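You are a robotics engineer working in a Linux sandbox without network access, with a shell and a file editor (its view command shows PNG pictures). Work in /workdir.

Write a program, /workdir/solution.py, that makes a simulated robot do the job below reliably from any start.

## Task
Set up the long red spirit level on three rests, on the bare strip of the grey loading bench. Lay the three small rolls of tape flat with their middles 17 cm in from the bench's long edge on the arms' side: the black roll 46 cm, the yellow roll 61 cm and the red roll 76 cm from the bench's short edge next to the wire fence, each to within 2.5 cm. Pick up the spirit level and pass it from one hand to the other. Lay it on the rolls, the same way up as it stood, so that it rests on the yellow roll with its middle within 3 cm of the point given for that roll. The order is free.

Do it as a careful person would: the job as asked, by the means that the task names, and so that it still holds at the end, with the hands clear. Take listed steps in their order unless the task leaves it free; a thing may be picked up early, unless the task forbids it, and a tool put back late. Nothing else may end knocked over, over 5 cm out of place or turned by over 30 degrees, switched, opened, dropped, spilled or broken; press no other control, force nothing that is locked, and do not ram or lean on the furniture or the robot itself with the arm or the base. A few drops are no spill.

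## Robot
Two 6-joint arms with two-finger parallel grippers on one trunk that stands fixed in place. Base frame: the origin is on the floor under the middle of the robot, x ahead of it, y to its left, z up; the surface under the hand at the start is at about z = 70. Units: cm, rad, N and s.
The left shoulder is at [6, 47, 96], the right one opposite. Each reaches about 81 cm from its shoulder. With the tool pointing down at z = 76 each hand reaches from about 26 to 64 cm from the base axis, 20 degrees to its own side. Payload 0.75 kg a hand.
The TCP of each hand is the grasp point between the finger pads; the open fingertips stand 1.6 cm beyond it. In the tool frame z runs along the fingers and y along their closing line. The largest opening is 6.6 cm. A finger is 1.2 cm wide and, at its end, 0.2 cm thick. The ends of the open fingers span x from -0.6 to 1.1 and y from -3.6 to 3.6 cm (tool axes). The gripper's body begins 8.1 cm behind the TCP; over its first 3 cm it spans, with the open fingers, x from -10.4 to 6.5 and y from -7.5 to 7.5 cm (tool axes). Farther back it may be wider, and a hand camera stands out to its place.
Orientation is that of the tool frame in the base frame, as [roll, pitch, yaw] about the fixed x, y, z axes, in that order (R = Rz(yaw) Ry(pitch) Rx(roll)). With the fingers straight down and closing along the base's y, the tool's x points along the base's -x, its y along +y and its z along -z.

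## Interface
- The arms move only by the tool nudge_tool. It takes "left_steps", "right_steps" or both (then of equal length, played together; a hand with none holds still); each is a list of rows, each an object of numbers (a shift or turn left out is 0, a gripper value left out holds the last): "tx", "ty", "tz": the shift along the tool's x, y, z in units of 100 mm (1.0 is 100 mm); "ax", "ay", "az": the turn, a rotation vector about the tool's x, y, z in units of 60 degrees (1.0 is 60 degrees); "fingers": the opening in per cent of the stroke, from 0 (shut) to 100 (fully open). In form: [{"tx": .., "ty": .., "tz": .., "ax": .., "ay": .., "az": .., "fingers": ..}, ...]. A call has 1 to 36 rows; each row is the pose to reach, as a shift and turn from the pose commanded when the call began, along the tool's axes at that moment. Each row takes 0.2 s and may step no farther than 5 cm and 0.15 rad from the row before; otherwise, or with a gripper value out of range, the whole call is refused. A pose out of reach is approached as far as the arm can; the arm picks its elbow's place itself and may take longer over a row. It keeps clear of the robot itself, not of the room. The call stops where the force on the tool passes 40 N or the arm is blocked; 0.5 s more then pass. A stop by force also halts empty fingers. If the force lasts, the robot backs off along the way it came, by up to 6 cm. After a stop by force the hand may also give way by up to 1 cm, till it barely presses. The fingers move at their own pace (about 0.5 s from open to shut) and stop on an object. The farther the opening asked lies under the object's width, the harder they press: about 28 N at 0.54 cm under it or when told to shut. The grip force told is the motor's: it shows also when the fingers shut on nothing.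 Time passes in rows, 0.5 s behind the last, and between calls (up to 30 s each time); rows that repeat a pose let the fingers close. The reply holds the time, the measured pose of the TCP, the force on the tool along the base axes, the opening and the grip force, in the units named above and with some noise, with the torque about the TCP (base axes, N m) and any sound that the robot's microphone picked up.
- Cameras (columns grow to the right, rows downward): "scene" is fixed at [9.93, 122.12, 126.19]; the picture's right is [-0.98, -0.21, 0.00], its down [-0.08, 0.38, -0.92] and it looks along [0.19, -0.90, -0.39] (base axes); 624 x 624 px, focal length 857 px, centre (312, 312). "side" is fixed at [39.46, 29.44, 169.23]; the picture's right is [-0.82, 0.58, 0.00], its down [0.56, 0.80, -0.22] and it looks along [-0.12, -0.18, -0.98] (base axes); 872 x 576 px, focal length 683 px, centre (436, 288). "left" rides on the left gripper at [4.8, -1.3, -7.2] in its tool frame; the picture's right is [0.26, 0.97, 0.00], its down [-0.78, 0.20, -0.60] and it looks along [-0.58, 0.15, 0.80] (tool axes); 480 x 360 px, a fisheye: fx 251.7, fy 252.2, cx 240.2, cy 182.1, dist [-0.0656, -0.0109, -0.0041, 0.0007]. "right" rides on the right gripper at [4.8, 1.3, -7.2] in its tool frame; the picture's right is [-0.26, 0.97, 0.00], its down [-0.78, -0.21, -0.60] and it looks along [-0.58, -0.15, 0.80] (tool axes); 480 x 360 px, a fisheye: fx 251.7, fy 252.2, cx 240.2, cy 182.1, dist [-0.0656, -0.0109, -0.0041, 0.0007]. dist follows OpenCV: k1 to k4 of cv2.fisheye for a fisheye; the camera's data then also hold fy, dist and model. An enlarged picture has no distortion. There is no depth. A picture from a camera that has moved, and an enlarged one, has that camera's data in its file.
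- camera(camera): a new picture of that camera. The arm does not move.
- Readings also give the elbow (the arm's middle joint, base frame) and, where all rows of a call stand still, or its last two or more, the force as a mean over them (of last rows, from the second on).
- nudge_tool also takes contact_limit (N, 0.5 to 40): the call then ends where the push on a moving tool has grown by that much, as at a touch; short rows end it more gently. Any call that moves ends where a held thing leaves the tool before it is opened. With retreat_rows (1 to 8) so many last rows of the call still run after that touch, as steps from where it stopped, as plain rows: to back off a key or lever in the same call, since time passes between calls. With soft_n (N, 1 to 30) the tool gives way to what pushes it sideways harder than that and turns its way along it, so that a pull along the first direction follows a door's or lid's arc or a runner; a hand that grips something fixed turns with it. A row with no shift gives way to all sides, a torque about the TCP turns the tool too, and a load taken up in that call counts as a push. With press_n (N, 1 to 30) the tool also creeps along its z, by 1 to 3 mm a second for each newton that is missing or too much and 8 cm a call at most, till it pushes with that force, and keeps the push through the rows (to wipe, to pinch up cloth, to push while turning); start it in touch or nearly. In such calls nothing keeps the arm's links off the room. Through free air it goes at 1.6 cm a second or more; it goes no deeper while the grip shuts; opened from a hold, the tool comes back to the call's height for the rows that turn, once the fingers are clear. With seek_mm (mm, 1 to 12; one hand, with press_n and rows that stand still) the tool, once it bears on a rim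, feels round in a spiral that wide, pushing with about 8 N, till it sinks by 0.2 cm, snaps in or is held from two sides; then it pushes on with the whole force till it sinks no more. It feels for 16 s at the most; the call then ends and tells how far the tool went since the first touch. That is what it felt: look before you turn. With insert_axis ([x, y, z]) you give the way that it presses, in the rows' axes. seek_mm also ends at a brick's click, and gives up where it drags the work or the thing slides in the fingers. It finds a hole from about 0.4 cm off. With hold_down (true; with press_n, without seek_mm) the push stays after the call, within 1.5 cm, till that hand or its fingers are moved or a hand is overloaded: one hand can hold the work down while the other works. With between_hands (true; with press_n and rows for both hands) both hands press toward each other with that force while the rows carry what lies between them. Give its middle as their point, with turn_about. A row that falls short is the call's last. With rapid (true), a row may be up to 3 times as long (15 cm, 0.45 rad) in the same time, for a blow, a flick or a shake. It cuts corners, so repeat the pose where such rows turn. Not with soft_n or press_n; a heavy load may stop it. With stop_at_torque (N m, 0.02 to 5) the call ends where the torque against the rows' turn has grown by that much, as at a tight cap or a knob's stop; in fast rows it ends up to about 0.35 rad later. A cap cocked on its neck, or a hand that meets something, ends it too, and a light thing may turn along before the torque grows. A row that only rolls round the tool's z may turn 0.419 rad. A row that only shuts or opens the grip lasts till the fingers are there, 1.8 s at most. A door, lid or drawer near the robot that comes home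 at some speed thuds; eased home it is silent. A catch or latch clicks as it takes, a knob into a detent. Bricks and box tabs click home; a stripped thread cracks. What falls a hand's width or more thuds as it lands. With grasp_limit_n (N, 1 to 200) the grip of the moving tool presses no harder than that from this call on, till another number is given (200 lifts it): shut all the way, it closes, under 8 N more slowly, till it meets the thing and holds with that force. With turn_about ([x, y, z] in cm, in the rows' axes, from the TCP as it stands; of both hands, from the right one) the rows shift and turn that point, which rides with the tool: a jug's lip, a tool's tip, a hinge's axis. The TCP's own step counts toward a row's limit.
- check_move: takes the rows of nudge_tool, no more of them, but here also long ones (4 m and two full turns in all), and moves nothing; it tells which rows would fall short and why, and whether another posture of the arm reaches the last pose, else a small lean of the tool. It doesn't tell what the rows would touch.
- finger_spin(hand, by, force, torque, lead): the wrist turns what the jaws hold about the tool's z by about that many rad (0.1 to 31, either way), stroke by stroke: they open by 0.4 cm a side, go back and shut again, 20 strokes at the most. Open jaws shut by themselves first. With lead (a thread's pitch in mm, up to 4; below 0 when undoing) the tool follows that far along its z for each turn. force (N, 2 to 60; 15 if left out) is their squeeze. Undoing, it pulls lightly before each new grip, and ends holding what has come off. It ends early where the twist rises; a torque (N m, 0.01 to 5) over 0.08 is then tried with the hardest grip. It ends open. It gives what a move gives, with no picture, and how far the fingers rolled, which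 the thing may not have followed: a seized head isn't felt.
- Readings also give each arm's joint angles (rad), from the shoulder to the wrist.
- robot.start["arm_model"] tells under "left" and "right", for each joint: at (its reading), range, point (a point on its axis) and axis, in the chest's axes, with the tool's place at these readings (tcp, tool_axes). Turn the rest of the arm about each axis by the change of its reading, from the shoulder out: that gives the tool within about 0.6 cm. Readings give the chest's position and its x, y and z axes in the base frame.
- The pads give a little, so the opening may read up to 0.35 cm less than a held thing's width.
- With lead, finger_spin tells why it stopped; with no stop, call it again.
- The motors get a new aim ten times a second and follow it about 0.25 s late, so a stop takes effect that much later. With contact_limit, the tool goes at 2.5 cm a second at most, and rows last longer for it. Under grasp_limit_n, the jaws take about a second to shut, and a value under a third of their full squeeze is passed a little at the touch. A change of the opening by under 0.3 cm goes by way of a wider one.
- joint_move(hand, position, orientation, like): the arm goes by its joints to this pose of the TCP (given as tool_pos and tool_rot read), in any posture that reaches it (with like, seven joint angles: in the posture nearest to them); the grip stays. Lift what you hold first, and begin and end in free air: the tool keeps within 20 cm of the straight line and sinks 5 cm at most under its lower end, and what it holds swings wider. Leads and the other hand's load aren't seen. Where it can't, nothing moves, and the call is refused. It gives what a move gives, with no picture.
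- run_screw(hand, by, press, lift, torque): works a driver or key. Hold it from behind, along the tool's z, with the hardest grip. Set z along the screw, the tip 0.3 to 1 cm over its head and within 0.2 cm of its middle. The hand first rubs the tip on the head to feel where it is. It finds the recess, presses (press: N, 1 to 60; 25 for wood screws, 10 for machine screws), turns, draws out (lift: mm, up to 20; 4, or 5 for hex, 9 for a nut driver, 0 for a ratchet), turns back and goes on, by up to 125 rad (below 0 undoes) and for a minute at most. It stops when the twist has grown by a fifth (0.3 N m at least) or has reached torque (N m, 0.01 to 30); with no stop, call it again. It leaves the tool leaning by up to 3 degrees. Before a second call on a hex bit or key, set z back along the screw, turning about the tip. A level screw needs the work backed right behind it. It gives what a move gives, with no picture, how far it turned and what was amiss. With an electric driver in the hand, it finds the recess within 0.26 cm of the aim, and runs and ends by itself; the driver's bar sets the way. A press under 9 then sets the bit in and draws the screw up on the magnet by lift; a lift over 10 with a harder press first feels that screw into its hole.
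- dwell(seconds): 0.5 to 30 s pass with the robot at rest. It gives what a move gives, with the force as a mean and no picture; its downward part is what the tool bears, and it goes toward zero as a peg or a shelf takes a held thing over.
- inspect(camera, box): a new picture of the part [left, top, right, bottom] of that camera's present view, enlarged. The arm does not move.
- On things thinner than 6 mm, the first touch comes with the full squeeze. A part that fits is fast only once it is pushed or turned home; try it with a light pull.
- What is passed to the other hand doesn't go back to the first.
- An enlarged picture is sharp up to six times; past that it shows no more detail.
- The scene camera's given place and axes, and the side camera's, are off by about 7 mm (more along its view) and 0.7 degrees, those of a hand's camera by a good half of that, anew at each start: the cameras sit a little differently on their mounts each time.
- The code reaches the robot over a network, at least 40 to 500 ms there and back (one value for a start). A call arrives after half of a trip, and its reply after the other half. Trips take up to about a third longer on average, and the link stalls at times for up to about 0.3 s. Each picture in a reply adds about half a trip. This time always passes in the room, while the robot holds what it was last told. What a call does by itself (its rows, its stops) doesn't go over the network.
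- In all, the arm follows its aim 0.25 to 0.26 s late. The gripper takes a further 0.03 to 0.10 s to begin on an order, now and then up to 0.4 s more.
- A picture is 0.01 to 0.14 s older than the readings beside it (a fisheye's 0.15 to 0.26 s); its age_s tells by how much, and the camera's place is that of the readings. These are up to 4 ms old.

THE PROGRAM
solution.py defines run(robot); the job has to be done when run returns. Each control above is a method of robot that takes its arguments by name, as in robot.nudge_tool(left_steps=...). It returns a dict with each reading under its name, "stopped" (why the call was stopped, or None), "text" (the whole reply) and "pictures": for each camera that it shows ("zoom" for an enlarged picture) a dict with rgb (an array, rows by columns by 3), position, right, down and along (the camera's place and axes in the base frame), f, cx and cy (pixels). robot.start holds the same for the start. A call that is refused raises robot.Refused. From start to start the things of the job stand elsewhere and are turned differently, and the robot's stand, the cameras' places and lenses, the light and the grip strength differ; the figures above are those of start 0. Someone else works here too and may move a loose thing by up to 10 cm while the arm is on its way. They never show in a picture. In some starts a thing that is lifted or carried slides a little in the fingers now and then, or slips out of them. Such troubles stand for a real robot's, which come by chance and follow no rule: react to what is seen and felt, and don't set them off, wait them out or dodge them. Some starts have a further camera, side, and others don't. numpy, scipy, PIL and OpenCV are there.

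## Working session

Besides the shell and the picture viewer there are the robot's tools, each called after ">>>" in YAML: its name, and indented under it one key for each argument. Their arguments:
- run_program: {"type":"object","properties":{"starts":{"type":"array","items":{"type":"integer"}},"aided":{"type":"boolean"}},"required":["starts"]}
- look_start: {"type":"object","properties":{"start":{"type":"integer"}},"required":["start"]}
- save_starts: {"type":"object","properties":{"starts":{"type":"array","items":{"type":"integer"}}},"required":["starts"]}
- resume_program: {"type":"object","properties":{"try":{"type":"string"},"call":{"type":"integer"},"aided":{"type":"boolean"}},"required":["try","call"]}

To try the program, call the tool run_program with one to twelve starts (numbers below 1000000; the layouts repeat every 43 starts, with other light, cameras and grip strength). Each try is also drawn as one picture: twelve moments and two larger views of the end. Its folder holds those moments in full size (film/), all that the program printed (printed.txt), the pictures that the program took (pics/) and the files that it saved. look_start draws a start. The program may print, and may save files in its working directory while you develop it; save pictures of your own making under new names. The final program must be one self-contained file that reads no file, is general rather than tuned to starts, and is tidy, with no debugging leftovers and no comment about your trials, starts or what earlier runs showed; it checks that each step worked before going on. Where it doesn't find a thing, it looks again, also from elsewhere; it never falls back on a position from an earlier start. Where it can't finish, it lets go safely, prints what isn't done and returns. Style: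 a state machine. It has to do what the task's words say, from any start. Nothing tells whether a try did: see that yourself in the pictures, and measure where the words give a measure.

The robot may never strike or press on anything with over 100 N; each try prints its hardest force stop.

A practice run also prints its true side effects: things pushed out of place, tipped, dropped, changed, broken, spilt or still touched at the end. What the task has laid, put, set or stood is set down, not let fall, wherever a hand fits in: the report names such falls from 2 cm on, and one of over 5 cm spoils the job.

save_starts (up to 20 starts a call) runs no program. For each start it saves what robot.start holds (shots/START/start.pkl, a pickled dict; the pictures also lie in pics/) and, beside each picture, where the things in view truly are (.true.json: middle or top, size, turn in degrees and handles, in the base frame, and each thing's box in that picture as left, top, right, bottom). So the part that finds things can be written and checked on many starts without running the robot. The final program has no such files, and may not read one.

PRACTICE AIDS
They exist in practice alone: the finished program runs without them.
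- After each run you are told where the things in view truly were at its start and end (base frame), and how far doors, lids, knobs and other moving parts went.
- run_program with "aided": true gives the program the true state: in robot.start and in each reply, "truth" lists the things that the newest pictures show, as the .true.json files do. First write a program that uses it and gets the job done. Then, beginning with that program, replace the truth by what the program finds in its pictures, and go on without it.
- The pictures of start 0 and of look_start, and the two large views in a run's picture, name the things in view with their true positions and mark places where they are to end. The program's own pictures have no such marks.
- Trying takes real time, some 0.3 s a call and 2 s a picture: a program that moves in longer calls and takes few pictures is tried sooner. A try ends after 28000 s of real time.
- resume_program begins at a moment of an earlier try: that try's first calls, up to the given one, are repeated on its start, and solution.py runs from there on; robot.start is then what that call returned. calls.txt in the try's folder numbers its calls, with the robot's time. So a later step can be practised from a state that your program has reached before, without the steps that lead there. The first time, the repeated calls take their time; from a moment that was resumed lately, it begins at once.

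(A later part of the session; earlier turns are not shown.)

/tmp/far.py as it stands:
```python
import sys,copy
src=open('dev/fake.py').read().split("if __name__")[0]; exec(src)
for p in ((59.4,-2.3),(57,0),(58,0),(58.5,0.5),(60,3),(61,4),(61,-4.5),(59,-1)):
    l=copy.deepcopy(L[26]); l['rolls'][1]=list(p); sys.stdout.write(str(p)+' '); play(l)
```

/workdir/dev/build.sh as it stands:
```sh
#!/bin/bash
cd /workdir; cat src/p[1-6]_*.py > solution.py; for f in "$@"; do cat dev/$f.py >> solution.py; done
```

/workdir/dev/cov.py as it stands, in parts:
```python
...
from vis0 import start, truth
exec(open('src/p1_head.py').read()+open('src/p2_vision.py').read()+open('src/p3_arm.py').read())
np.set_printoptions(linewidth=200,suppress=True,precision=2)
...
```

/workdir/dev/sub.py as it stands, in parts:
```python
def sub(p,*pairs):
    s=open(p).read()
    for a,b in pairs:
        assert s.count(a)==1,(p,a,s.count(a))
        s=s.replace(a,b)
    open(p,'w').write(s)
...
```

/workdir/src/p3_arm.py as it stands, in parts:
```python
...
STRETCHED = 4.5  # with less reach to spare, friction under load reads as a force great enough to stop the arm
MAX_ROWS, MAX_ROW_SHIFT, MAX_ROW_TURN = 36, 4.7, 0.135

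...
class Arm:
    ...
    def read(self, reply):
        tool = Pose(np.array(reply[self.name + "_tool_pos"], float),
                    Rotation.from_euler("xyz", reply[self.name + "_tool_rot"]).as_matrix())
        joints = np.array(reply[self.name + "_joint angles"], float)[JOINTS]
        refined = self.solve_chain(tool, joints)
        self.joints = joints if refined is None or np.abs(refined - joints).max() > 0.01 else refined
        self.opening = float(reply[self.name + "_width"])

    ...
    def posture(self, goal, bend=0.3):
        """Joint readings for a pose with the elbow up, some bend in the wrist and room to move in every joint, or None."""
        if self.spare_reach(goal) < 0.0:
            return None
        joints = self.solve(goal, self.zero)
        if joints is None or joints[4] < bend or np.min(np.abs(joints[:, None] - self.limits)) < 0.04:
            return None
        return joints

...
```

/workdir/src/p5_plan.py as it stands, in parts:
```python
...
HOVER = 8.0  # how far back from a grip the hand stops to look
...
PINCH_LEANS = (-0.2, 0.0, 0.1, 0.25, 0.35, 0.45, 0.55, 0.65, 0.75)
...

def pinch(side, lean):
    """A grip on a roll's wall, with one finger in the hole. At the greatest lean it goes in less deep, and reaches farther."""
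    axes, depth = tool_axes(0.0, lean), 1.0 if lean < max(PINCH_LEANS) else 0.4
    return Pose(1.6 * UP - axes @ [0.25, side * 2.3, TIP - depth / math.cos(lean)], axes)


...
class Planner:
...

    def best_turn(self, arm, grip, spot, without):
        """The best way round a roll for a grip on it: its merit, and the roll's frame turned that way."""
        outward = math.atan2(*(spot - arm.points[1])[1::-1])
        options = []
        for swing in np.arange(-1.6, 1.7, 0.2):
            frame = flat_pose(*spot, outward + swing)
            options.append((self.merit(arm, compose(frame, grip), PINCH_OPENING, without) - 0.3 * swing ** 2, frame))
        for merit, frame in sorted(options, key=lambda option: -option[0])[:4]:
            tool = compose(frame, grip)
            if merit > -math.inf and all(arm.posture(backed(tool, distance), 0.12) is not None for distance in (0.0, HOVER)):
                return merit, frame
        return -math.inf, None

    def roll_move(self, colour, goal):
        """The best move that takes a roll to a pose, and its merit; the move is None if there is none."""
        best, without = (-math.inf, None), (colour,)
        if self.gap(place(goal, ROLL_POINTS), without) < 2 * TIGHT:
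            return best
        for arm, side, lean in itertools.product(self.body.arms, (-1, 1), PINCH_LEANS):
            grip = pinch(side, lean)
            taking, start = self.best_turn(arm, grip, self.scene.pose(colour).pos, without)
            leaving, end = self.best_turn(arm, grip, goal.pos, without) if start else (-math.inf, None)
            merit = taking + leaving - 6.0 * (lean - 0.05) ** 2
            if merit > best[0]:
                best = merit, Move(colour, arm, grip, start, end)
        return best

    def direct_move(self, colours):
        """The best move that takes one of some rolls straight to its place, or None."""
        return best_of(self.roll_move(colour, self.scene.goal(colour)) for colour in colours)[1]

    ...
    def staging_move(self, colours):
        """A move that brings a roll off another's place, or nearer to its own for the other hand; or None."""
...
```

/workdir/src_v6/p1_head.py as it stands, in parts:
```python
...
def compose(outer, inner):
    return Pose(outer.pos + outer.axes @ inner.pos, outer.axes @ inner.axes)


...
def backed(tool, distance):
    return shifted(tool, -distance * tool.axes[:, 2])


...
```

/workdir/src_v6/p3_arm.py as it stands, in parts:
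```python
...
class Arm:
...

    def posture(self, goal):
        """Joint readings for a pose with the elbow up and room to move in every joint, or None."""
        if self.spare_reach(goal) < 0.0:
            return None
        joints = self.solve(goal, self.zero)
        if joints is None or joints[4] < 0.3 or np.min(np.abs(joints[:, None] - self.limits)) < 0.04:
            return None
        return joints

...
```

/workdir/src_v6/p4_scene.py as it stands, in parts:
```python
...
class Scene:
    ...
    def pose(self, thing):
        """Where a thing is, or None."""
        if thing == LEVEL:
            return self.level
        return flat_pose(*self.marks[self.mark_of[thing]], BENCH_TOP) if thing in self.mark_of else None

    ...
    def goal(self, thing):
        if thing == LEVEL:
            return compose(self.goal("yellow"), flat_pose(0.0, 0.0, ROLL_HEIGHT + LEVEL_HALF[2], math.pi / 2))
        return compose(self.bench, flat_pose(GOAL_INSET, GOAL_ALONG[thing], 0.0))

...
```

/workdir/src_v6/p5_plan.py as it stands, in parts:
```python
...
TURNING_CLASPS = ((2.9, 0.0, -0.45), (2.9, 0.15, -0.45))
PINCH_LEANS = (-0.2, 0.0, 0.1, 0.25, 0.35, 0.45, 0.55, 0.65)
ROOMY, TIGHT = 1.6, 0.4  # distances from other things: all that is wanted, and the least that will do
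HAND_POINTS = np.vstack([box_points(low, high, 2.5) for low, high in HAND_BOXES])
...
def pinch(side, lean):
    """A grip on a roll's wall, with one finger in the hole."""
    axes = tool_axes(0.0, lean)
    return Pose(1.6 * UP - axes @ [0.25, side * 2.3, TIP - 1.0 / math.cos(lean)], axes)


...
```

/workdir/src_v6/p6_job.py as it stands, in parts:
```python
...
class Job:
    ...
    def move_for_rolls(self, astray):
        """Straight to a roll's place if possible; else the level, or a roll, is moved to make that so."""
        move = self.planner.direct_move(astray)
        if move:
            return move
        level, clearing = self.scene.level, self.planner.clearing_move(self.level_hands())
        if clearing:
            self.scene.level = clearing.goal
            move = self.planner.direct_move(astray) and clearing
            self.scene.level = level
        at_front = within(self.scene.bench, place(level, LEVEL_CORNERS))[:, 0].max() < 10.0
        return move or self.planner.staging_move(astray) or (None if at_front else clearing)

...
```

```bash
cd /workdir && (python3 dev/fake.py > /tmp/new.txt &  mkdir -p /tmp/old && cd /tmp/old && rm -rf src dev shots && cp -r /workdir/src_v6 src && ln -s /workdir/dev dev && ln -s /workdir/shots shots && python3 dev/fake.py > /tmp/old.txt; wait); diff <(sed 's/cpu[0-9.]*//' /tmp/old.txt) <(sed 's/cpu[0-9.]*//' /tmp/new.txt); wc -l /tmp/old.txt /tmp/new.txt; grep -c OK /tmp/new.txt
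```

```text
9,10c9,10
< 8 bR l0.25 32>42 m6.0 sp13/16 | yR l0.25 48>64 m5.9 sp7/5 | rL l0.35 -28>-30 m6.0 sp16/17 | lR l0.48 -90>-90 m6.0 off-3.7 roll0 sp21/10 | lay l0.48 off3.7 shift0.0 sp9.8/9.7 | OK t192 c70 p23  q5 0.30 dq 0.17 short 0
< 9 rL l0.10 -37>-31 m6.0 sp12/6 | yR l0.25 28>57 m6.0 sp14/6 | bR l0.00 25>56 m6.0 sp29/9 | lL l0.48 90>90 m6.0 to[17.  66.   7.1] off3.7 roll0 sp13/6 | lay l0.48 off-3.7 shift0.0 sp6.1/9.0 | OK t197 c70 p23  q5 0.39 dq 0.19 short 0
---
> 8 bR l0.25 32>42 m6.0 sp13/16 | yR l0.25 48>64 m5.9 sp7/5 | rL l0.35 -28>-42 m6.0 sp16/18 | lR l0.48 -90>-90 m6.0 off-3.7 roll0 sp21/10 | lay l0.48 off3.7 shift0.0 sp9.8/9.7 | OK t192 c70 p23  q5 0.27 dq 0.17 short 0
> 9 rL l0.10 -37>-31 m6.0 sp12/6 | yR l0.25 28>57 m6.0 sp14/6 | bR l0.10 25>33 m6.0 sp31/12 | lL l0.48 90>90 m6.0 to[17.  66.   7.1] off3.7 roll0 sp13/6 | lay l0.48 off-3.7 shift0.0 sp6.1/9.0 | OK t196 c70 p23  q5 0.24 dq 0.19 short 0
15c15
< 14 bR l0.00 22>56 m6.0 sp29/9 | rL l0.10 -36>-31 m5.9 sp7/6 | yR l0.25 50>34 m6.0 sp12/6 | lL l0.48 90>90 m6.0 to[17.  66.   7.1] off3.7 roll0 sp10/6 | lay l0.48 off-3.7 shift0.0 sp6.1/9.0 | OK t200 c71 p23  q5 0.37 dq 0.19 short 0
---
> 14 bR l0.10 22>33 m6.0 sp31/12 | rL l0.10 -36>-31 m5.9 sp7/6 | yR l0.25 50>34 m6.0 sp12/6 | lL l0.48 90>90 m6.0 to[17.  66.   7.1] off3.7 roll0 sp10/6 | lay l0.48 off-3.7 shift0.0 sp6.1/9.0 | OK t200 c71 p23  q5 0.22 dq 0.19 short 0
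22c22
< 21 rL l0.10 -11>-30 m6.0 sp10/8 | yR l0.55 79>50 m6.0 to[14. 61.  0.] sp11/2 | bR l0.25 32>50 m6.0 sp13/5 | yL l0.35 -33>-31 m5.9 sp6/4 | lR l0.48 -90>-90 m6.0 to[15.5 58.5  7.1] off-3.7 roll0 sp11/2 | lay l0.48 off3.7 shift0.0 sp4.8/4.9 | OK t229 c83 p25  q5 0.48 dq 0.19 short 0
---
> 21 rL l0.10 -11>-30 m6.0 sp10/8 | yR l0.75 79>37 m5.2 sp13/4 | bR l0.25 32>50 m6.0 sp13/5 | lR l0.48 -90>-90 m6.0 to[15.5 58.5  7.1] off-3.7 roll0 sp11/2 | lay l0.48 off3.7 shift0.0 sp4.8/4.9 | OK t196 c69 p23  q5 0.17 dq 0.37 short 0
24,26c24,26
< 23 rL l0.10 -30>-33 m6.0 sp8/12 | yR l0.45 66>40 m6.0 sp15/2 | bR l0.10 30>54 m6.0 sp18/6 | lR l0.48 -90>-90 m6.0 to[17.  56.   7.1] off-3.7 roll0 sp8/6 | lay l0.48 off3.7 shift0.0 sp6.1/9.1 | OK t193 c69 p23  q5 0.36 dq 0.20 short 0
< 24 rL l0.00 -18>-37 m6.0 sp29/14 | bR l0.00 39>57 m6.0 sp28/8 | yL l0.25 -66>-49 m5.6 sp3/9 | lL l0.48 90>90 m6.0 to[17.  56.   7.1] off3.7 roll0 sp28/10 | lay l0.48 off-3.7 shift0.0 sp9.8/6.2 | OK t199 c70 p23  q5 0.32 dq 0.19 short 0
< 25 rL l0.25 -32>-30 m5.9 sp7/11 | yR l0.55 29>39 m5.9 to[14. 61.  0.] sp6/2 | bR l0.25 36>50 m6.0 sp9/5 | yL l0.35 -33>-31 m5.9 sp6/4 | lL l0.48 90>90 m6.0 to[17.  57.2  7.1] off3.7 roll0 sp21/3 | lay l0.57 off-4.5 shift-1.4 sp2.8/1.8 | OK t228 c82 p25  q5 0.39 dq 0.26 short 0
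---
> 23 rL l0.10 -30>-33 m6.0 sp8/12 | yR l0.45 43>40 m6.0 sp16/2 | bR l0.10 30>54 m6.0 sp18/6 | lR l0.48 -90>-90 m6.0 to[17.  56.   7.1] off-3.7 roll0 sp8/6 | lay l0.48 off3.7 shift0.0 sp6.1/9.1 | OK t193 c69 p23  q5 0.19 dq 0.17 short 0
> 24 rL l0.00 -18>-37 m6.0 sp29/14 | bR l0.10 39>46 m6.0 sp30/9 | yL l0.25 -66>-49 m5.6 sp3/9 | lL l0.48 90>90 m6.0 to[17.  56.   7.1] off3.7 roll0 sp28/10 | lay l0.48 off-3.7 shift0.0 sp9.8/6.2 | OK t199 c70 p23  q5 0.26 dq 0.19 short 0
> 25 rL l0.25 -32>-30 m5.9 sp7/11 | yR l0.75 29>37 m5.2 sp10/4 | bR l0.25 36>50 m6.0 sp9/5 | lL l0.48 90>90 m6.0 to[17.  57.2  7.1] off3.7 roll0 sp21/3 | lay l0.57 off-4.5 shift-1.4 sp2.8/1.8 | OK t200 c70 p23  q5 0.15 dq 0.42 short 0
29c29
< 28 bR l0.10 14>30 m6.0 sp21/8 | rL l0.25 -34>-27 m6.0 sp10/5 | yR l0.25 28>19 m6.0 sp19/2 | lL l0.48 90>90 m6.0 to[15.5 63.5  7.1] off3.7 roll0 sp11/2 | lay l0.48 off-3.7 shift0.0 sp4.8/4.9 | OK t203 c71 p23  q5 0.36 dq 0.20 short 0
---
> 28 bR l0.10 14>30 m6.0 sp21/8 | rL l0.25 -34>-27 m6.0 sp10/5 | yR l0.35 28>31 m6.0 sp21/4 | lL l0.48 90>90 m6.0 to[15.5 63.5  7.1] off3.7 roll0 sp11/2 | lay l0.48 off-3.7 shift0.0 sp4.8/4.9 | OK t203 c71 p23  q5 0.20 dq 0.18 short 0
34c34
< 33 rL l0.00 -14>-42 m6.0 sp27/11 | yR l0.25 48>64 m6.0 sp15/5 | bR l0.10 26>42 m6.0 sp26/13 | lR l0.48 -90>-90 m6.0 off-3.7 roll0 sp13/10 | lay l0.48 off3.7 shift0.0 sp9.8/9.7 | OK t192 c69 p23  q5 0.34 dq 0.17 short 0
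---
> 33 rL l0.10 -26>-42 m6.0 sp30/13 | yR l0.25 48>64 m6.0 sp15/5 | bR l0.10 26>42 m6.0 sp26/13 | lR l0.48 -90>-90 m6.0 off-3.7 roll0 sp13/10 | lay l0.48 off3.7 shift0.0 sp9.8/9.7 | OK t192 c69 p23  q5 0.27 dq 0.17 short 0
41c41
< 40 rL l0.10 -35>-46 m6.0 sp23/9 | yR l0.10 44>38 m6.0 sp21/6 | bR l0.25 35>37 m5.5 sp19/19 | lR l0.48 -90>-90 m6.0 to[17.  66.   7.1] off-3.7 roll0 sp34/10 | lay l0.48 off3.7 shift0.0 sp9.8/6.2 | OK t195 c69 p23  q5 0.35 dq 0.19 short 0
---
> 40 rL l0.10 -35>-46 m6.0 sp23/9 | yR l0.10 44>38 m6.0 sp21/6 | bR l0.35 12>37 m6.0 sp21/21 | lR l0.48 -90>-90 m6.0 to[17.  66.   7.1] off-3.7 roll0 sp34/10 | lay l0.48 off3.7 shift0.0 sp9.8/6.2 | OK t195 c69 p23  q5 0.19 dq 0.19 short 0
   43 /tmp/old.txt
   43 /tmp/new.txt
   86 total
43
```

```bash
cd /workdir && cp src_v6/* src/ && python3 - <<'EOF'
exec(open('dev/sub.py').read())
sub('src/p3_arm.py',('''    def posture(self, goal):
        """Joint readings for a pose with the elbow up and room to move in every joint, or None."""''','''    def posture(self, goal, bend=WRIST_BEND):
        """Joint readings for a pose with the elbow up, the wrist bent and room to move in every joint, or None."""'''),
('joints[4] < 0.3 or','joints[4] < bend or'),
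('''MAX_ROWS, MAX_ROW_SHIFT''','''WRIST_BEND = 0.3  # a straighter wrist has to roll far for a small turn of the tool
MAX_ROWS, MAX_ROW_SHIFT'''))
sub('src/p5_plan.py',('PINCH_LEANS = (-0.2, 0.0, 0.1, 0.25, 0.35, 0.45, 0.55, 0.65)\n',
'''# Grips on a roll: lean, how deep the finger goes into the hole, least bend of the wrist. The far one is a last resort.
PINCHES = tuple((lean, 1.0, WRIST_BEND) for lean in (-0.2, 0.0, 0.1, 0.25, 0.35, 0.45, 0.55, 0.65))
FAR_PINCHES = ((0.75, 0.4, 0.12),)
'''),
('def pinch(side, lean):','def pinch(side, lean, depth):'),
('TIP - 1.0 / math.cos(lean)]','TIP - depth / math.cos(lean)]'),
('def best_turn(self, arm, grip, spot, without):','def best_turn(self, arm, grip, bend, spot, without):'),
('''            tool = compose(frame, grip)
            if merit > -math.inf and arm.posture(tool) is not None and arm.posture(backed(tool, HOVER)) is not None:
                return merit, frame''','''            tool = compose(frame, grip)
            if merit > -math.inf and all(arm.posture(pose, bend) is not None for pose in (tool, backed(tool, HOVER))):
                return merit, frame'''),
('def roll_move(self, colour, goal):','def roll_move(self, colour, goal, pinches=PINCHES):'),
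('''        for arm, side, lean in itertools.product(self.body.arms, (-1, 1), PINCH_LEANS):
            grip = pinch(side, lean)
            taking, start = self.best_turn(arm, grip, self.scene.pose(colour).pos, without)
            leaving, end = self.best_turn(arm, grip, goal.pos, without)''','''        for arm, side, (lean, depth, bend) in itertools.product(self.body.arms, (-1, 1), pinches):
            grip = pinch(side, lean, depth)
            taking, start = self.best_turn(arm, grip, bend, self.scene.pose(colour).pos, without)
            leaving, end = self.best_turn(arm, grip, bend, goal.pos, without)'''),
('def direct_move(self, colours):','def direct_move(self, colours, pinches=PINCHES):'),
('self.roll_move(colour, self.scene.goal(colour)) for','self.roll_move(colour, self.scene.goal(colour), pinches) for'))
sub('src/p6_job.py',('''        return move or self.planner.staging_move(astray) or (None if at_front else clearing)''',
'''        return (move or self.planner.staging_move(astray) or self.planner.direct_move(astray, FAR_PINCHES)
                or (None if at_front else clearing))'''))
EOF
python3 /tmp/far.py > /tmp/far.txt & python3 dev/fake.py > /tmp/new.txt; wait; cat /tmp/far.txt; diff <(sed 's/cpu[0-9.]*//' /tmp/old.txt) <(sed 's/cpu[0-9.]*//' /tmp/new.txt); dev/build.sh rec trace
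```

```text
(59.4, -2.3) 26 bR l0.10 29>46 m6.0 sp11/5 | rL l0.10 -40>-23 m6.0 sp8/5 | yR l0.75 28>57 m5.5 sp3/6 | lL l0.48 90>90 m6.0 off3.7 roll0 sp15/2 | lay l0.57 off-4.5 shift0.0 sp3.5/3.5 | OK t204 c71 p23 cpu10.2 q5 0.22 dq 0.32 short 0
(57, 0) 26 bR l0.10 29>46 m6.0 sp11/5 | rL l0.10 -40>-23 m6.0 sp8/5 | yL l0.75 -31>-57 m5.6 sp4/6 | lL l0.48 90>90 m6.0 off3.7 roll0 sp15/2 | lay l0.57 off-4.5 shift0.0 sp3.5/3.5 | OK t195 c69 p23 cpu9.2 q5 0.20 dq 0.52 short 0
(58, 0) 26 bR l0.10 29>46 m6.0 sp11/5 | rL l0.10 -40>-23 m6.0 sp8/5 | yL l0.75 -31>-57 m5.5 sp3/6 | lL l0.48 90>90 m6.0 off3.7 roll0 sp15/2 | lay l0.57 off-4.5 shift0.0 sp3.5/3.5 | OK t195 c69 p23 cpu10.1 q5 0.20 dq 0.52 short 0
(58.5, 0.5) 26 bR l0.10 29>46 m6.0 sp11/5 | rL l0.10 -40>-23 m6.0 sp8/5 | yL l0.75 -30>-57 m5.5 sp3/6 | lL l0.48 90>90 m6.0 off3.7 roll0 sp15/2 | lay l0.57 off-4.5 shift0.0 sp3.5/3.5 | OK t196 c69 p23 cpu9.5 q5 0.20 dq 0.52 short 0
(60, 3) 26 bR l0.10 29>46 m6.0 sp11/5 | rL l0.10 -40>-23 m6.0 sp8/5 | yL l0.75 -28>-57 m5.5 sp3/6 | lL l0.48 90>90 m6.0 off3.7 roll0 sp15/2 | lay l0.57 off-4.5 shift0.0 sp3.5/3.5 | OK t196 c69 p23 cpu10.1 q5 0.20 dq 0.52 short 0
(61, 4) 26 bR l0.10 29>46 m6.0 sp11/5 | rL l0.10 -40>-23 m6.0 sp8/5 | yL l0.75 -15>-57 m5.4 sp3/6 | lL l0.48 90>90 m6.0 off3.7 roll0 sp15/2 | lay l0.57 off-4.5 shift0.0 sp3.5/3.5 | OK t196 c69 p23 cpu10.4 q5 0.20 dq 0.52 short 0
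(61, -4.5) 26 bR l0.10 29>46 m6.0 sp11/5 | rL l0.10 -40>-23 m6.0 sp8/5 | yR l0.75 38>91 m5.6 sp3/4 | lL l0.48 90>90 m6.0 off3.7 roll0 sp15/2 | lay l0.57 off-4.5 shift0.0 sp3.5/3.5 | OK t206 c71 p23 cpu10.6 q5 0.16 dq 0.21 short 0
(59, -1) 26 bR l0.10 29>46 m6.0 sp11/5 | rL l0.10 -40>-23 m6.0 sp8/5 | yR l0.75 30>57 m5.4 sp3/6 | lL l0.48 90>90 m6.0 off3.7 roll0 sp15/2 | lay l0.57 off-4.5 shift0.0 sp3.5/3.5 | OK t204 c71 p23 cpu10.5 q5 0.22 dq 0.32 short 0
```

>>> run_program:
  starts: [12109]
  aided: true

```text
start 12109: the program ran to its end; ended at 255 s after 137 calls; force stops 0; side effects: none; picture: runs/025_start12109/film.png
truly, at the start (base frame, cm): insulating tape middle [46.5, 13.0, 70.9], turned -56.0 degrees; loading bench bare strip top [49.5, 0.0, 70.0], turned 90.0 degrees; insulating tape middle [49.6, -22.7, 70.9], turned 135.0 degrees; insulating tape middle [53.7, -6.0, 70.9], turned 21.0 degrees; spirit level middle [39.1, 4.6, 72.6], turned 90.0 degrees; microfibre cloth middle [49.8, 46.8, 70.3], its own corners [[40.5, 56.6, 70.3], [39.9, 38.0, 70.3], [58.5, 37.3, 70.3], [59.1, 55.9, 70.3]], 100% lying open; battery cell middle [78.2, 18.7, 84.7], turned 90.0 degrees; battery cell middle [78.3, -18.6, 84.7], turned 90.0 degrees; battery cell middle [78.2, 6.3, 84.7], turned 90.0 degrees; battery cell middle [78.3, 31.2, 84.7], turned 90.0 degrees; battery cell middle [78.3, -6.2, 84.7], turned 90.0 degrees; battery cell middle [78.3, -31.2, 84.7], turned 90.0 degrees
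truly, at the end (base frame, cm): insulating tape middle [52.3, 14.8, 70.9], turned -38.0 degrees; loading bench bare strip top [49.5, 0.0, 70.0], turned 90.0 degrees; insulating tape middle [52.4, -14.7, 70.9], turned 161.0 degrees; insulating tape middle [52.4, 0.3, 70.9], turned 19.0 degrees; spirit level middle [52.7, 0.3, 74.5], turned 90.0 degrees; microfibre cloth middle [49.8, 46.8, 70.3], its own corners [[40.5, 56.6, 70.3], [39.9, 38.0, 70.3], [58.5, 37.3, 70.3], [59.1, 55.9, 70.3]], 100% lying open
PICK: the right hand doesn't hold the thing: its fingers are 0.0 cm apart
Done: the level rests on the three rolls.
```

```bash
cd /workdir && grep -n "" runs/025_start12109/notes.txt | sed -n '20,70p' | cut -c1-260
```

```text
20:[62]    look right b[ 45.5 -27.7  70. ]  [] | T[52.3,14.8,70.9] T[46.1,-27.9,70.9] T[53.7,-6.0,70.9] L[39.1,4.6,72.6] y90.0 t0
21:[63]    settle [0.   0.02 0.01] lead [0.35 0.29 0.08] F [-10.8, -7.7, 6.0] spare17.4
22:[64]    settle [ 0.04  0.09 -0.1 ] lead [0.32 0.23 0.18] F [-10.8, -6.0, 7.3] spare17.0
23:[65] t116 PICK -> CARRY w1.35 F33.2 held[ 45.7 -27.5  69.9] T[52.3,14.8,70.9] T[46.4,-27.8,71.0] tilt1 T[53.7,-6.0,70.9] L[39.1,4.6,72.6] y90.0 t0
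24:[66]    settle [-0.02  0.11 -0.  ] lead [0.39 0.14 1.34] F [11.9, 6.5, -9.9] spare17.0
25:[67] t120 CARRY -> LAY w1.35 F32.9 held[ 51.3 -14.6  72.2] T[52.3,14.8,70.9] T[52.0,-14.8,73.2] tilt1 T[53.7,-6.0,70.9] L[39.1,4.6,72.6] y90.0 t0
26:[68]    settle [0.13 0.08 0.12] lead [ 0.33 -0.    0.08] F [-3.8, -2.1, 6.4] spare5.7
27:[75]    look right b[ 51.8 -14.6  70. ] y[53.  -5.8 70. ]  [] | T[52.3,14.8,70.9] T[52.4,-14.7,70.9] T[53.7,-6.0,70.9] L[39.1,4.6,72.6] y90.0 t0
28:[75] t132 LAY -> CHOOSE  T[52.3,14.8,70.9] T[52.4,-14.7,70.9] T[53.7,-6.0,70.9] L[39.1,4.6,72.6] y90.0 t0
29:[75] t132 CHOOSE -> PICK yellow right lean0.45 h53>58 from[53.1 -5.8 70. ] to[51.4  0.4 70. ] merit5.9 
30:[78]    look right b[ 51.8 -14.6  70. ] y[53.1 -5.8 70. ]  [] | T[52.3,14.8,70.9] T[52.4,-14.7,70.9] T[53.7,-6.0,70.9] L[39.1,4.6,72.6] y90.0 t0
31:[79]    settle [-0.05  0.06  0.03] lead [0.23 0.36 0.3 ] F [-14.4, -13.5, 6.2] spare6.8
32:[80]    settle [-0.02 -0.08 -0.01] lead [0.1  0.38 0.27] F [-17.5, -16.4, 5.2] spare5.5
33:[81] t143 PICK -> CARRY w1.45 F32.9 held[53.  -5.9 70. ] T[52.3,14.8,70.9] T[52.4,-14.7,70.9] T[53.6,-6.1,71.0] L[39.1,4.6,72.6] y90.0 t0
34:[82]    settle [ 0.06  0.03 -0.07] lead [0.39 0.53 2.71] F [16.6, 14.1, -9.7] spare5.6
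35:[83] t147 CARRY -> LAY w1.44 F32.4 held[51.5  0.1 72.2] T[52.3,14.8,70.9] T[52.4,-14.7,70.9] T[52.2,-0.1,73.2] L[39.1,4.6,72.6] y90.0 t0
36:[84]    settle [0.1  0.08 0.21] lead [-0.    0.35  0.17] F [-4.3, -5.9, 5.5] spare2.6
37:[91]    look right y[51.7  0.5 70. ] r[51.5 15.1 70. ]  [] | T[52.3,14.8,70.9] T[52.4,-14.7,70.9] T[52.4,0.3,70.9] L[39.1,4.6,72.6] y90.0 t0
38:[91] t159 LAY -> CHOOSE  T[52.3,14.8,70.9] T[52.4,-14.7,70.9] T[52.4,0.3,70.9] L[39.1,4.6,72.6] y90.0 t0
39:[91] t159 CHOOSE -> PICK level left lean0.48 h90>90 from[38.7  4.9 72.5] to[51.4  0.3 77.1] merit6.0 
40:[95]    look left y[51.7  0.6 70. ] l[38.4  4.9 72.6] yaw90.0 tip0.0 [0] | T[52.3,14.8,70.9] T[52.4,-14.7,70.9] T[52.4,0.3,70.9] L[39.1,4.6,72.6] y90.0 t0
41:[96]    settle [-0.06 -0.02  0.2 ] lead [ 0.32 -0.34 -0.03] F [-8.0, 8.5, 4.3] spare17.6
42:[97]    settle [ 0.01  0.11 -0.01] lead [ 0.24 -0.49  0.18] F [-8.6, 8.4, 6.7] spare16.8
43:[99]    look left l[38.4  4.8 72.4] yaw90.2 tip0.0 [0] | T[52.3,14.8,70.9] T[52.4,-14.7,70.9] T[52.4,0.3,70.9] L[39.1,4.6,72.6] y90.0 t0
44:[100]    settle [ 0.    0.02 -0.  ] lead [ 0.25 -0.39  0.16] F [-8.1, 8.0, 8.0] spare15.5
45:[101] t183 PICK -> CARRY w2.15 F33.2 held[38.4  4.7 72.4] T[52.3,14.8,70.9] T[52.4,-14.7,70.9] T[52.4,0.3,70.9] L[39.2,4.6,72.6] y90.0 t0
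46:[104]    settle [-0.01  0.06 -0.01] lead [ 0.54 -0.63  2.55] F [13.9, -11.2, -13.7] spare15.8
47:[107]    settle [-0.06  0.24 -0.15] lead [ 0.61 -0.38  1.23] F [-22.9, 15.7, 1.0] spare2.8
48:[107] t194 CARRY -> PASS w2.15 F33.0 held[51.4  0.5 76.9] T[52.3,14.8,70.9] T[52.4,-14.7,70.9] T[52.4,0.3,70.9] L[52.1,0.3,77.2] y90.0 t1
49:[110]    follow right [51.54  0.47 76.99] shift [-0.04 -0.08  0.06] turn [-0.64  0.26  0.4 ] | T[52.3,14.8,70.9] T[52.4,-14.7,70.9] T[52.4,0.3,70.9] L[52.2,0.3,77.2] y90.0 t1
50:[111]    settle [ 0.   -0.07 -0.19] lead [0.21 0.34 0.48] F [-18.2, -13.8, 3.3] spare4.5
51:[113]    settle [-0.03 -0.   -0.12] lead [0.49 0.2  0.98] F [-18.4, -11.0, 0.8] spare3.7
52:[120] t220 HAND_OVER -> CARRY w2.15 F33.3 held[51.5  0.3 76.8] T[52.3,14.8,70.9] T[52.4,-14.7,70.9] T[52.4,0.3,70.9] L[52.3,0.2,77.1] y90.0 t0
53:[121] t221 CARRY -> LAY w2.15 F33.2 held[51.5  0.4 77.1] T[52.3,14.8,70.9] T[52.4,-14.7,70.9] T[52.4,0.3,70.9] L[52.2,0.3,77.4] y90.0 t1
54:[122]    settle [ 0.01 -0.15 -0.17] lead [0.39 0.19 0.86] F [-2.4, -1.4, 0.8] spare3.7
55:[129]    look right b[ 51.8 -14.5  70. ] y[51.7  0.5 70. ] l[52.   0.5 74.5] yaw90.1 tip0.0 [0] | T[52.3,14.8,70.9] T[52.4,-14.7,70.9] T[52.4,0.3,70.9] L[52.7,0.3,74.5] y90.0 t0
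56:[129] t234 LAY -> CHOOSE  T[52.3,14.8,70.9] T[52.4,-14.7,70.9] T[52.4,0.3,70.9] L[52.7,0.3,74.5] y90.0 t0
57:[129] t234 CHOOSE -> CHECK  
58:[129] t234 CHECK -> CHOOSE  T[52.3,14.8,70.9] T[52.4,-14.7,70.9] T[52.4,0.3,70.9] L[52.7,0.3,74.5] y90.0 t0
59:[129] t234 CHOOSE -> FIND  
60:[132]    look right b[ 51.8 -14.5  70. ] y[51.7  0.6 70. ] l[52.1  0.5 74.4] yaw90.2 tip0.0 [0] | T[52.3,14.8,70.9] T[52.4,-14.7,70.9] T[52.4,0.3,70.9] L[52.7,0.3,74.5] y90.0 t0
61:[132] t241 FIND -> CHOOSE  T[52.3,14.8,70.9] T[52.4,-14.7,70.9] T[52.4,0.3,70.9] L[52.7,0.3,74.5] y90.0 t0
62:[132] t241 CHOOSE -> FIND  
63:[136]    look left r[51.5 15.  70. ] l[52.1  0.6 74.4] yaw90.0 tip0.0 [0] | T[52.3,14.8,70.9] T[52.4,-14.7,70.9] T[52.4,0.3,70.9] L[52.7,0.3,74.5] y90.0 t0
64:[136] t251 FIND -> CHOOSE  T[52.3,14.8,70.9] T[52.4,-14.7,70.9] T[52.4,0.3,70.9] L[52.7,0.3,74.5] y90.0 t0
65:[136] t251 CHOOSE -> FINISH  
66:[137] t255 FINISH -> END bench[ 34.64 -60.64  70.  ] 0.21 edges[17, 2] b[ 51.8 -14.5  70. ] y[51.7  0.6 70. ] r[51.5 15.  70. ] l[52.1  0.6 74.4] left[ 0.3  0.5 -0.2 -2.   2.5  2.7] right[ 0.7 -0.1  0.2 -1.6  1.4 -1.5] T[52.3,14.8,70.9] T[52.4,-14.7,70.9] T
```

View /workdir/runs/025_start12109/film.png

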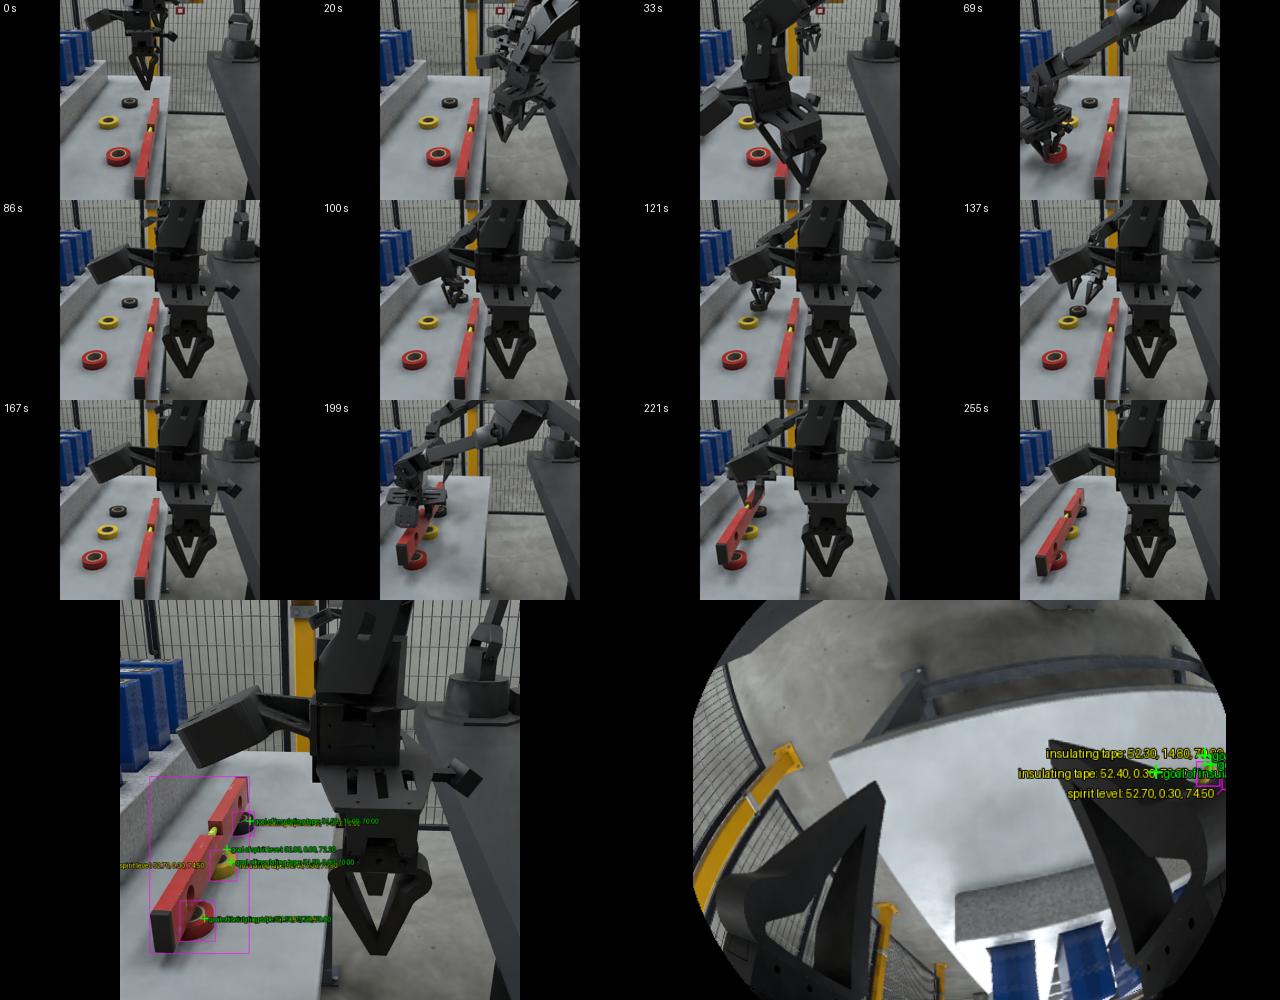

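>>> resume_program:
  try: "runs/024_start12109"
  call: 82
  aided: true

```text
start 12109: the program ran to its end; ended at 355 s after 111 calls; force stops 0; side effects: none; picture: runs/026_start12109/film.png
truly, at the start (base frame, cm): insulating tape middle [46.5, 13.0, 70.9], turned -56.0 degrees; loading bench bare strip top [49.5, 0.0, 70.0], turned 90.0 degrees; insulating tape middle [49.6, -22.7, 70.9], turned 135.0 degrees; insulating tape middle [53.7, -6.0, 70.9], turned 21.0 degrees; spirit level middle [39.1, 4.6, 72.6], turned 90.0 degrees; microfibre cloth middle [49.8, 46.8, 70.3], its own corners [[40.5, 56.6, 70.3], [39.9, 38.0, 70.3], [58.5, 37.3, 70.3], [59.1, 55.9, 70.3]], 100% lying open; battery cell middle [78.2, 18.7, 84.7], turned 90.0 degrees; battery cell middle [78.3, -18.6, 84.7], turned 90.0 degrees; battery cell middle [78.2, 6.3, 84.7], turned 90.0 degrees; battery cell middle [78.3, 31.2, 84.7], turned 90.0 degrees; battery cell middle [78.3, -6.2, 84.7], turned 90.0 degrees; battery cell middle [78.3, -31.2, 84.7], turned 90.0 degrees
truly, at the end (base frame, cm): insulating tape middle [52.2, 14.8, 70.9], turned -37.0 degrees; loading bench bare strip top [49.5, 0.0, 70.0], turned 90.0 degrees; insulating tape middle [52.5, -14.8, 70.9], turned 156.0 degrees; insulating tape middle [51.9, -0.8, 70.9], turned 53.0 degrees; spirit level middle [52.5, -0.3, 74.5], turned 90.0 degrees; microfibre cloth middle [49.8, 46.8, 70.3], its own corners [[40.5, 56.6, 70.3], [39.9, 38.0, 70.3], [58.5, 37.3, 70.3], [59.1, 55.9, 70.3]], 100% lying open
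Done: the level rests on the three rolls.
```

```bash
cd /workdir && grep -n "" runs/026_start12109/notes.txt | sed -n '1,32p' | cut -c1-260
```

```text
1:[30] t188 SURVEY -> CHOOSE bench[ 34.68 -60.87  70.  ] 0.21 edges[12, 2] b[ 52.  -14.7  70. ] y[58.9 -2.1 70. ] r[51.6 15.  70. ] l[38.7  4.9 72.5] left[ 0.4  0.1 -0.2 -2.1  2.7  2.7] right[ 0.8 -0.   0.  -1.7  1.6 -1.4] T[52.2,14.8,70.9] T[52.5,-14.8,70.9] 
2:[30] t188 CHOOSE -> PICK yellow right lean0.75 h29>58 from[58.9 -2.1 70. ] to[51.5  0.2 70. ] merit5.6 
3:[33]    look right y[59. -2. 70.]  [] | T[52.2,14.8,70.9] T[52.5,-14.8,70.9] T[59.4,-2.3,70.9] L[39.1,4.6,72.6] y90.0 t0
4:[35]    settle [ 0.05 -0.24  0.02] lead [0.15 0.72 0.15] F [-11.9, -10.7, 7.8] spare5.5
5:[37]    settle [-0.01 -0.18 -0.05] lead [0.4  0.45 0.16] F [-12.2, -11.0, 8.2] spare3.6
6:[38] t219 PICK -> CARRY w1.67 F33.6 held[59.  -2.2 70. ] T[52.2,14.8,70.9] T[52.5,-14.8,70.9] T[59.3,-2.6,71.0] L[39.1,4.6,72.6] y90.0 t0
7:[39]    settle [-0.11 -0.29  0.19] lead [1.16 0.87 3.65] F [-2.6, -2.8, -7.1] spare3.4
8:[40] t224 CARRY -> LAY w1.70 F33.0 held[51.6 -0.1 72.6] T[52.2,14.8,70.9] T[52.5,-14.8,70.9] T[52.2,-0.7,73.5] tilt1 L[39.1,4.6,72.6] y90.0 t0
9:[42]    settle [ 0.04 -0.01 -0.12] lead [0.2  0.69 0.42] F [-13.6, -10.5, 8.4] spare6.5
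10:[49]    look right y[51.3 -0.4 70. ] l[38.2  7.1 72.6] yaw90.7 tip0.0 [] | T[52.2,14.8,70.9] T[52.5,-14.8,70.9] T[51.9,-0.8,70.9] L[39.1,4.6,72.6] y90.0 t0
11:[49] t237 LAY -> CHOOSE  T[52.2,14.8,70.9] T[52.5,-14.8,70.9] T[51.9,-0.8,70.9] L[39.1,4.6,72.6] y90.0 t0
12:[49] t237 CHOOSE -> PICK level left lean0.48 h91>90 from[38.2  7.1 72.6] to[51.5  0.2 77.1] merit6.0 
13:[53]    look left l[38.4  4.9 72.6] yaw90.1 tip0.0 [0] | T[52.2,14.8,70.9] T[52.5,-14.8,70.9] T[51.9,-0.8,70.9] L[39.1,4.6,72.6] y90.0 t0
14:[54] t252 PICK -> CHOOSE w6.56 F0.0 held[38.4 11.  79.8] T[52.2,14.8,70.9] T[52.5,-14.8,70.9] T[51.9,-0.8,70.9] L[39.1,4.6,72.6] y90.0 t0
15:[54] t252 CHOOSE -> PICK level left lean0.48 h90>90 from[38.4  4.9 72.6] to[51.5  0.2 77.1] merit6.0 
16:[57]    look left l[38.4  5.  72.6] yaw90.2 tip0.0 [0] | T[52.2,14.8,70.9] T[52.5,-14.8,70.9] T[51.9,-0.8,70.9] L[39.1,4.6,72.6] y90.0 t0
17:[60]    settle [-0.06 -0.1   0.11] lead [ 0.03 -0.25  1.36] F [10.3, -9.3, -8.3] spare17.6
18:[64]    settle [ 0.12 -0.11  0.1 ] lead [ 0.39 -0.6   1.44] F [-4.6, 2.9, -5.7] spare16.9
19:[66]    look left l[38.4  4.9 72.5] yaw90.4 tip0.0 [0] | T[52.2,14.8,70.9] T[52.5,-14.8,70.9] T[51.9,-0.8,70.9] L[39.1,4.6,72.6] y90.0 t0
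20:[69]    settle [0.08 0.08 0.01] lead [-0.45 -0.07 -0.32] F [3.3, -1.5, 3.4] spare15.6
21:[70] t276 PICK -> CARRY w2.18 F33.1 held[38.5  5.2 72.4] T[52.2,14.8,70.9] T[52.5,-14.8,70.9] T[51.9,-0.8,70.9] L[39.2,4.6,72.6] y90.0 t0
22:[73]    settle [0.16 0.05 0.14] lead [ 0.31 -0.67  2.37] F [12.7, -12.4, -13.3] spare16.0
23:[76]    settle [0.23 0.17 0.04] lead [ 0.34 -0.3   1.04] F [-23.1, 15.4, 0.3] spare2.7
24:[76] t288 CARRY -> PASS w2.18 F33.0 held[51.7  0.4 77.1] T[52.2,14.8,70.9] T[52.5,-14.8,70.9] T[51.9,-0.8,70.9] L[52.4,-0.1,77.3] y90.0 t1
25:[79]    follow right [51.75  0.04 77.32] shift [-0.41  0.1   0.23] turn [ 0.56  0.53 -0.12] | T[52.2,14.8,70.9] T[52.5,-14.8,70.9] T[51.9,-0.8,70.9] L[52.5,-0.1,77.3] y90.0 t1
26:[81]    settle [0.13 0.04 0.04] lead [0.22 0.6  0.16] F [-21.5, -13.6, 2.7] spare4.4
27:[83]    settle [-0.06  0.06 -0.06] lead [0.28 0.7  0.18] F [-19.4, -13.5, 6.3] spare3.7
28:[90] t314 HAND_OVER -> CARRY w2.16 F33.2 held[51.8 -0.2 77.3] T[52.2,14.8,70.9] T[52.5,-14.8,70.9] T[51.9,-0.8,70.9] L[52.6,-0.4,77.3] y90.0 t0
29:[91] t316 CARRY -> LAY w2.16 F33.3 held[51.5 -0.1 77.2] T[52.2,14.8,70.9] T[52.5,-14.8,70.9] T[51.9,-0.8,70.9] L[52.4,-0.4,77.1] y90.0 t1
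30:[94]    settle [0.17 0.04 0.19] lead [0.51 0.65 1.02] F [-18.4, -10.5, 1.0] spare3.8
31:[101]    look right b[ 51.8 -14.7  70. ] y[51.2 -0.7 70. ] l[51.7 -0.1 74.5] yaw90.2 tip0.0 [0] | T[52.2,14.8,70.9] T[52.5,-14.8,70.9] T[51.9,-0.8,70.9] L[52.5,-0.3,74.5] y90.0 t0
32:[101] t332 LAY -> CHOOSE  T[52.2,14.8,70.9] T[52.5,-14.8,70.9] T[51.9,-0.8,70.9] L[52.5,-0.3,74.5] y90.0 t0
```

View /workdir/runs/026_start12109/film.png

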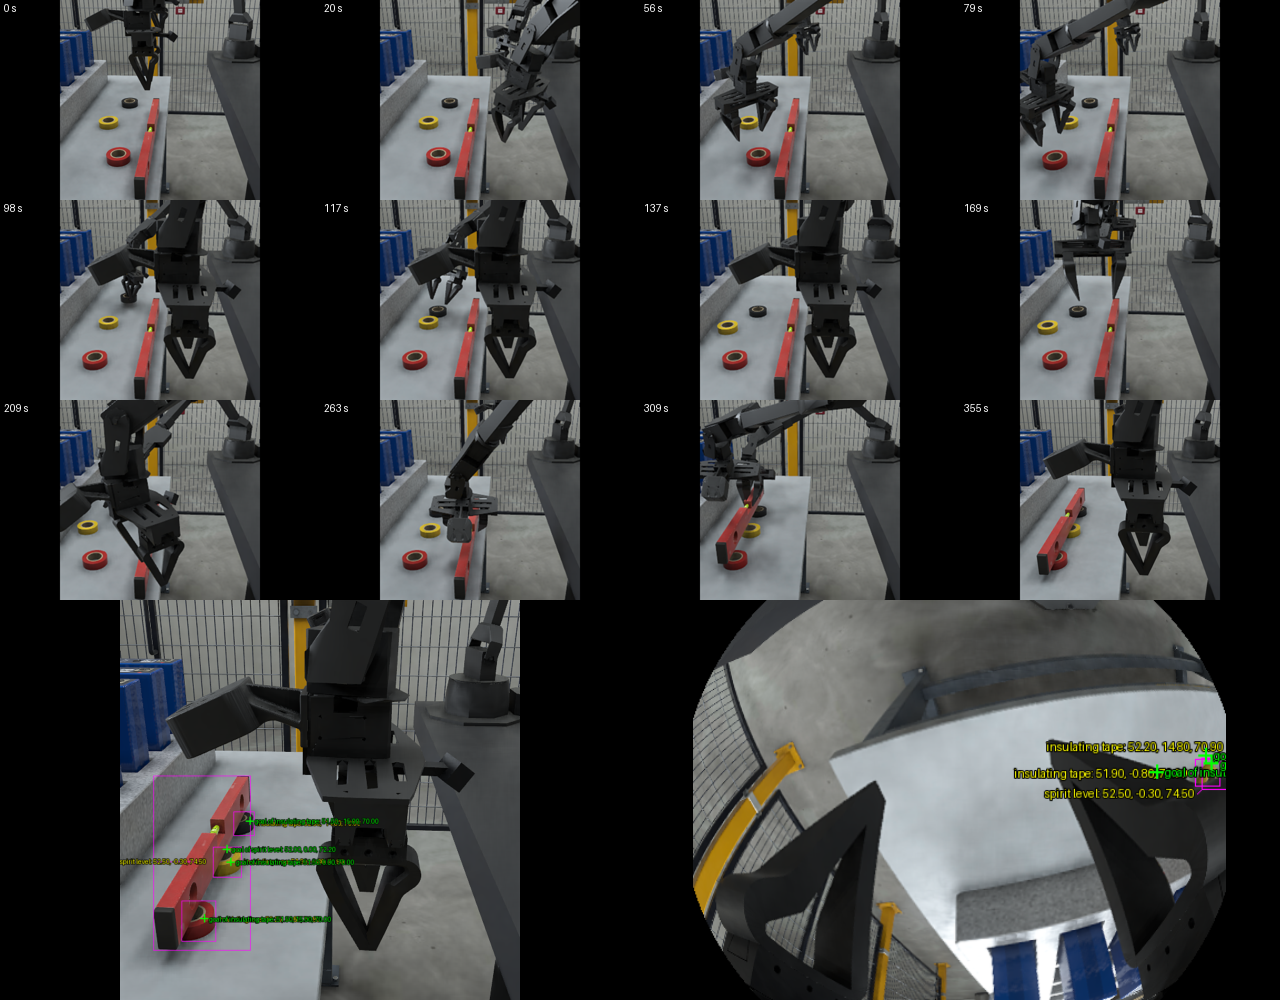

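```bash
cd /workdir && dev/build.sh && rm -rf src_v7 && cp -r src src_v7 && md5sum solution.py && awk '{ if (length($0)>m) m=length($0) } END {print m, NR}' solution.py && python3 -c "
import ast,sys
ast.parse(open('solution.py').read())
" && diff dev/sol_024.py solution.py; python3 -c "
print([43*(500+37*i)+l for i,l in enumerate([25,26,2,6,21,11,13,42,0,28,24,8])])"
```

```text
49dc25ee0e8d72433cfb36cbaafe5cae  solution.py
130 1564
481a482
> WRIST_BEND = 0.3  # a straighter wrist has to roll far for a small turn of the tool
577,578c578,579
<     def posture(self, goal):
<         """Joint readings for a pose with the elbow up and room to move in every joint, or None."""
---
>     def posture(self, goal, bend=WRIST_BEND):
>         """Joint readings for a pose with the elbow up, the wrist bent and room to move in every joint, or None."""
582c583
<         if joints is None or joints[4] < 0.3 or np.min(np.abs(joints[:, None] - self.limits)) < 0.04:
---
>         if joints is None or joints[4] < bend or np.min(np.abs(joints[:, None] - self.limits)) < 0.04:
956c957,959
< PINCH_LEANS = (-0.2, 0.0, 0.1, 0.25, 0.35, 0.45, 0.55, 0.65)
---
> # Grips on a roll: lean, how deep the finger goes into the hole, least bend of the wrist. The far one is a last resort.
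> PINCHES = tuple((lean, 1.0, WRIST_BEND) for lean in (-0.2, 0.0, 0.1, 0.25, 0.35, 0.45, 0.55, 0.65))
> FAR_PINCHES = ((0.75, 0.4, 0.12),)
982c985
< def pinch(side, lean):
---
> def pinch(side, lean, depth):
985c988
<     return Pose(1.6 * UP - axes @ [0.25, side * 2.3, TIP - 1.0 / math.cos(lean)], axes)
---
>     return Pose(1.6 * UP - axes @ [0.25, side * 2.3, TIP - depth / math.cos(lean)], axes)
1069c1072
<     def best_turn(self, arm, grip, spot, without):
---
>     def best_turn(self, arm, grip, bend, spot, without):
1078c1081
<             if merit > -math.inf and arm.posture(tool) is not None and arm.posture(backed(tool, HOVER)) is not None:
---
>             if merit > -math.inf and all(arm.posture(pose, bend) is not None for pose in (tool, backed(tool, HOVER))):
1082c1085
<     def roll_move(self, colour, goal):
---
>     def roll_move(self, colour, goal, pinches=PINCHES):
1087,1090c1090,1093
<         for arm, side, lean in itertools.product(self.body.arms, (-1, 1), PINCH_LEANS):
<             grip = pinch(side, lean)
<             taking, start = self.best_turn(arm, grip, self.scene.pose(colour).pos, without)
<             leaving, end = self.best_turn(arm, grip, goal.pos, without) if start else (-math.inf, None)
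---
>         for arm, side, (lean, depth, bend) in itertools.product(self.body.arms, (-1, 1), pinches):
>             grip = pinch(side, lean, depth)
>             taking, start = self.best_turn(arm, grip, bend, self.scene.pose(colour).pos, without)
>             leaving, end = self.best_turn(arm, grip, bend, goal.pos, without) if start else (-math.inf, None)
1096c1099
<     def direct_move(self, colours):
---
>     def direct_move(self, colours, pinches=PINCHES):
1098c1101
<         return best_of(self.roll_move(colour, self.scene.goal(colour)) for colour in colours)[1]
---
>         return best_of(self.roll_move(colour, self.scene.goal(colour), pinches) for colour in colours)[1]
1460c1463,1464
<         return move or self.planner.staging_move(astray) or (None if at_front else clearing)
---
>         return (move or self.planner.staging_move(astray) or self.planner.direct_move(astray, FAR_PINCHES)
>                 or (None if at_front else clearing))
[21525, 23117, 24684, 26279, 27885, 29466, 31059, 32679, 34228, 35847, 37434, 39009]
```

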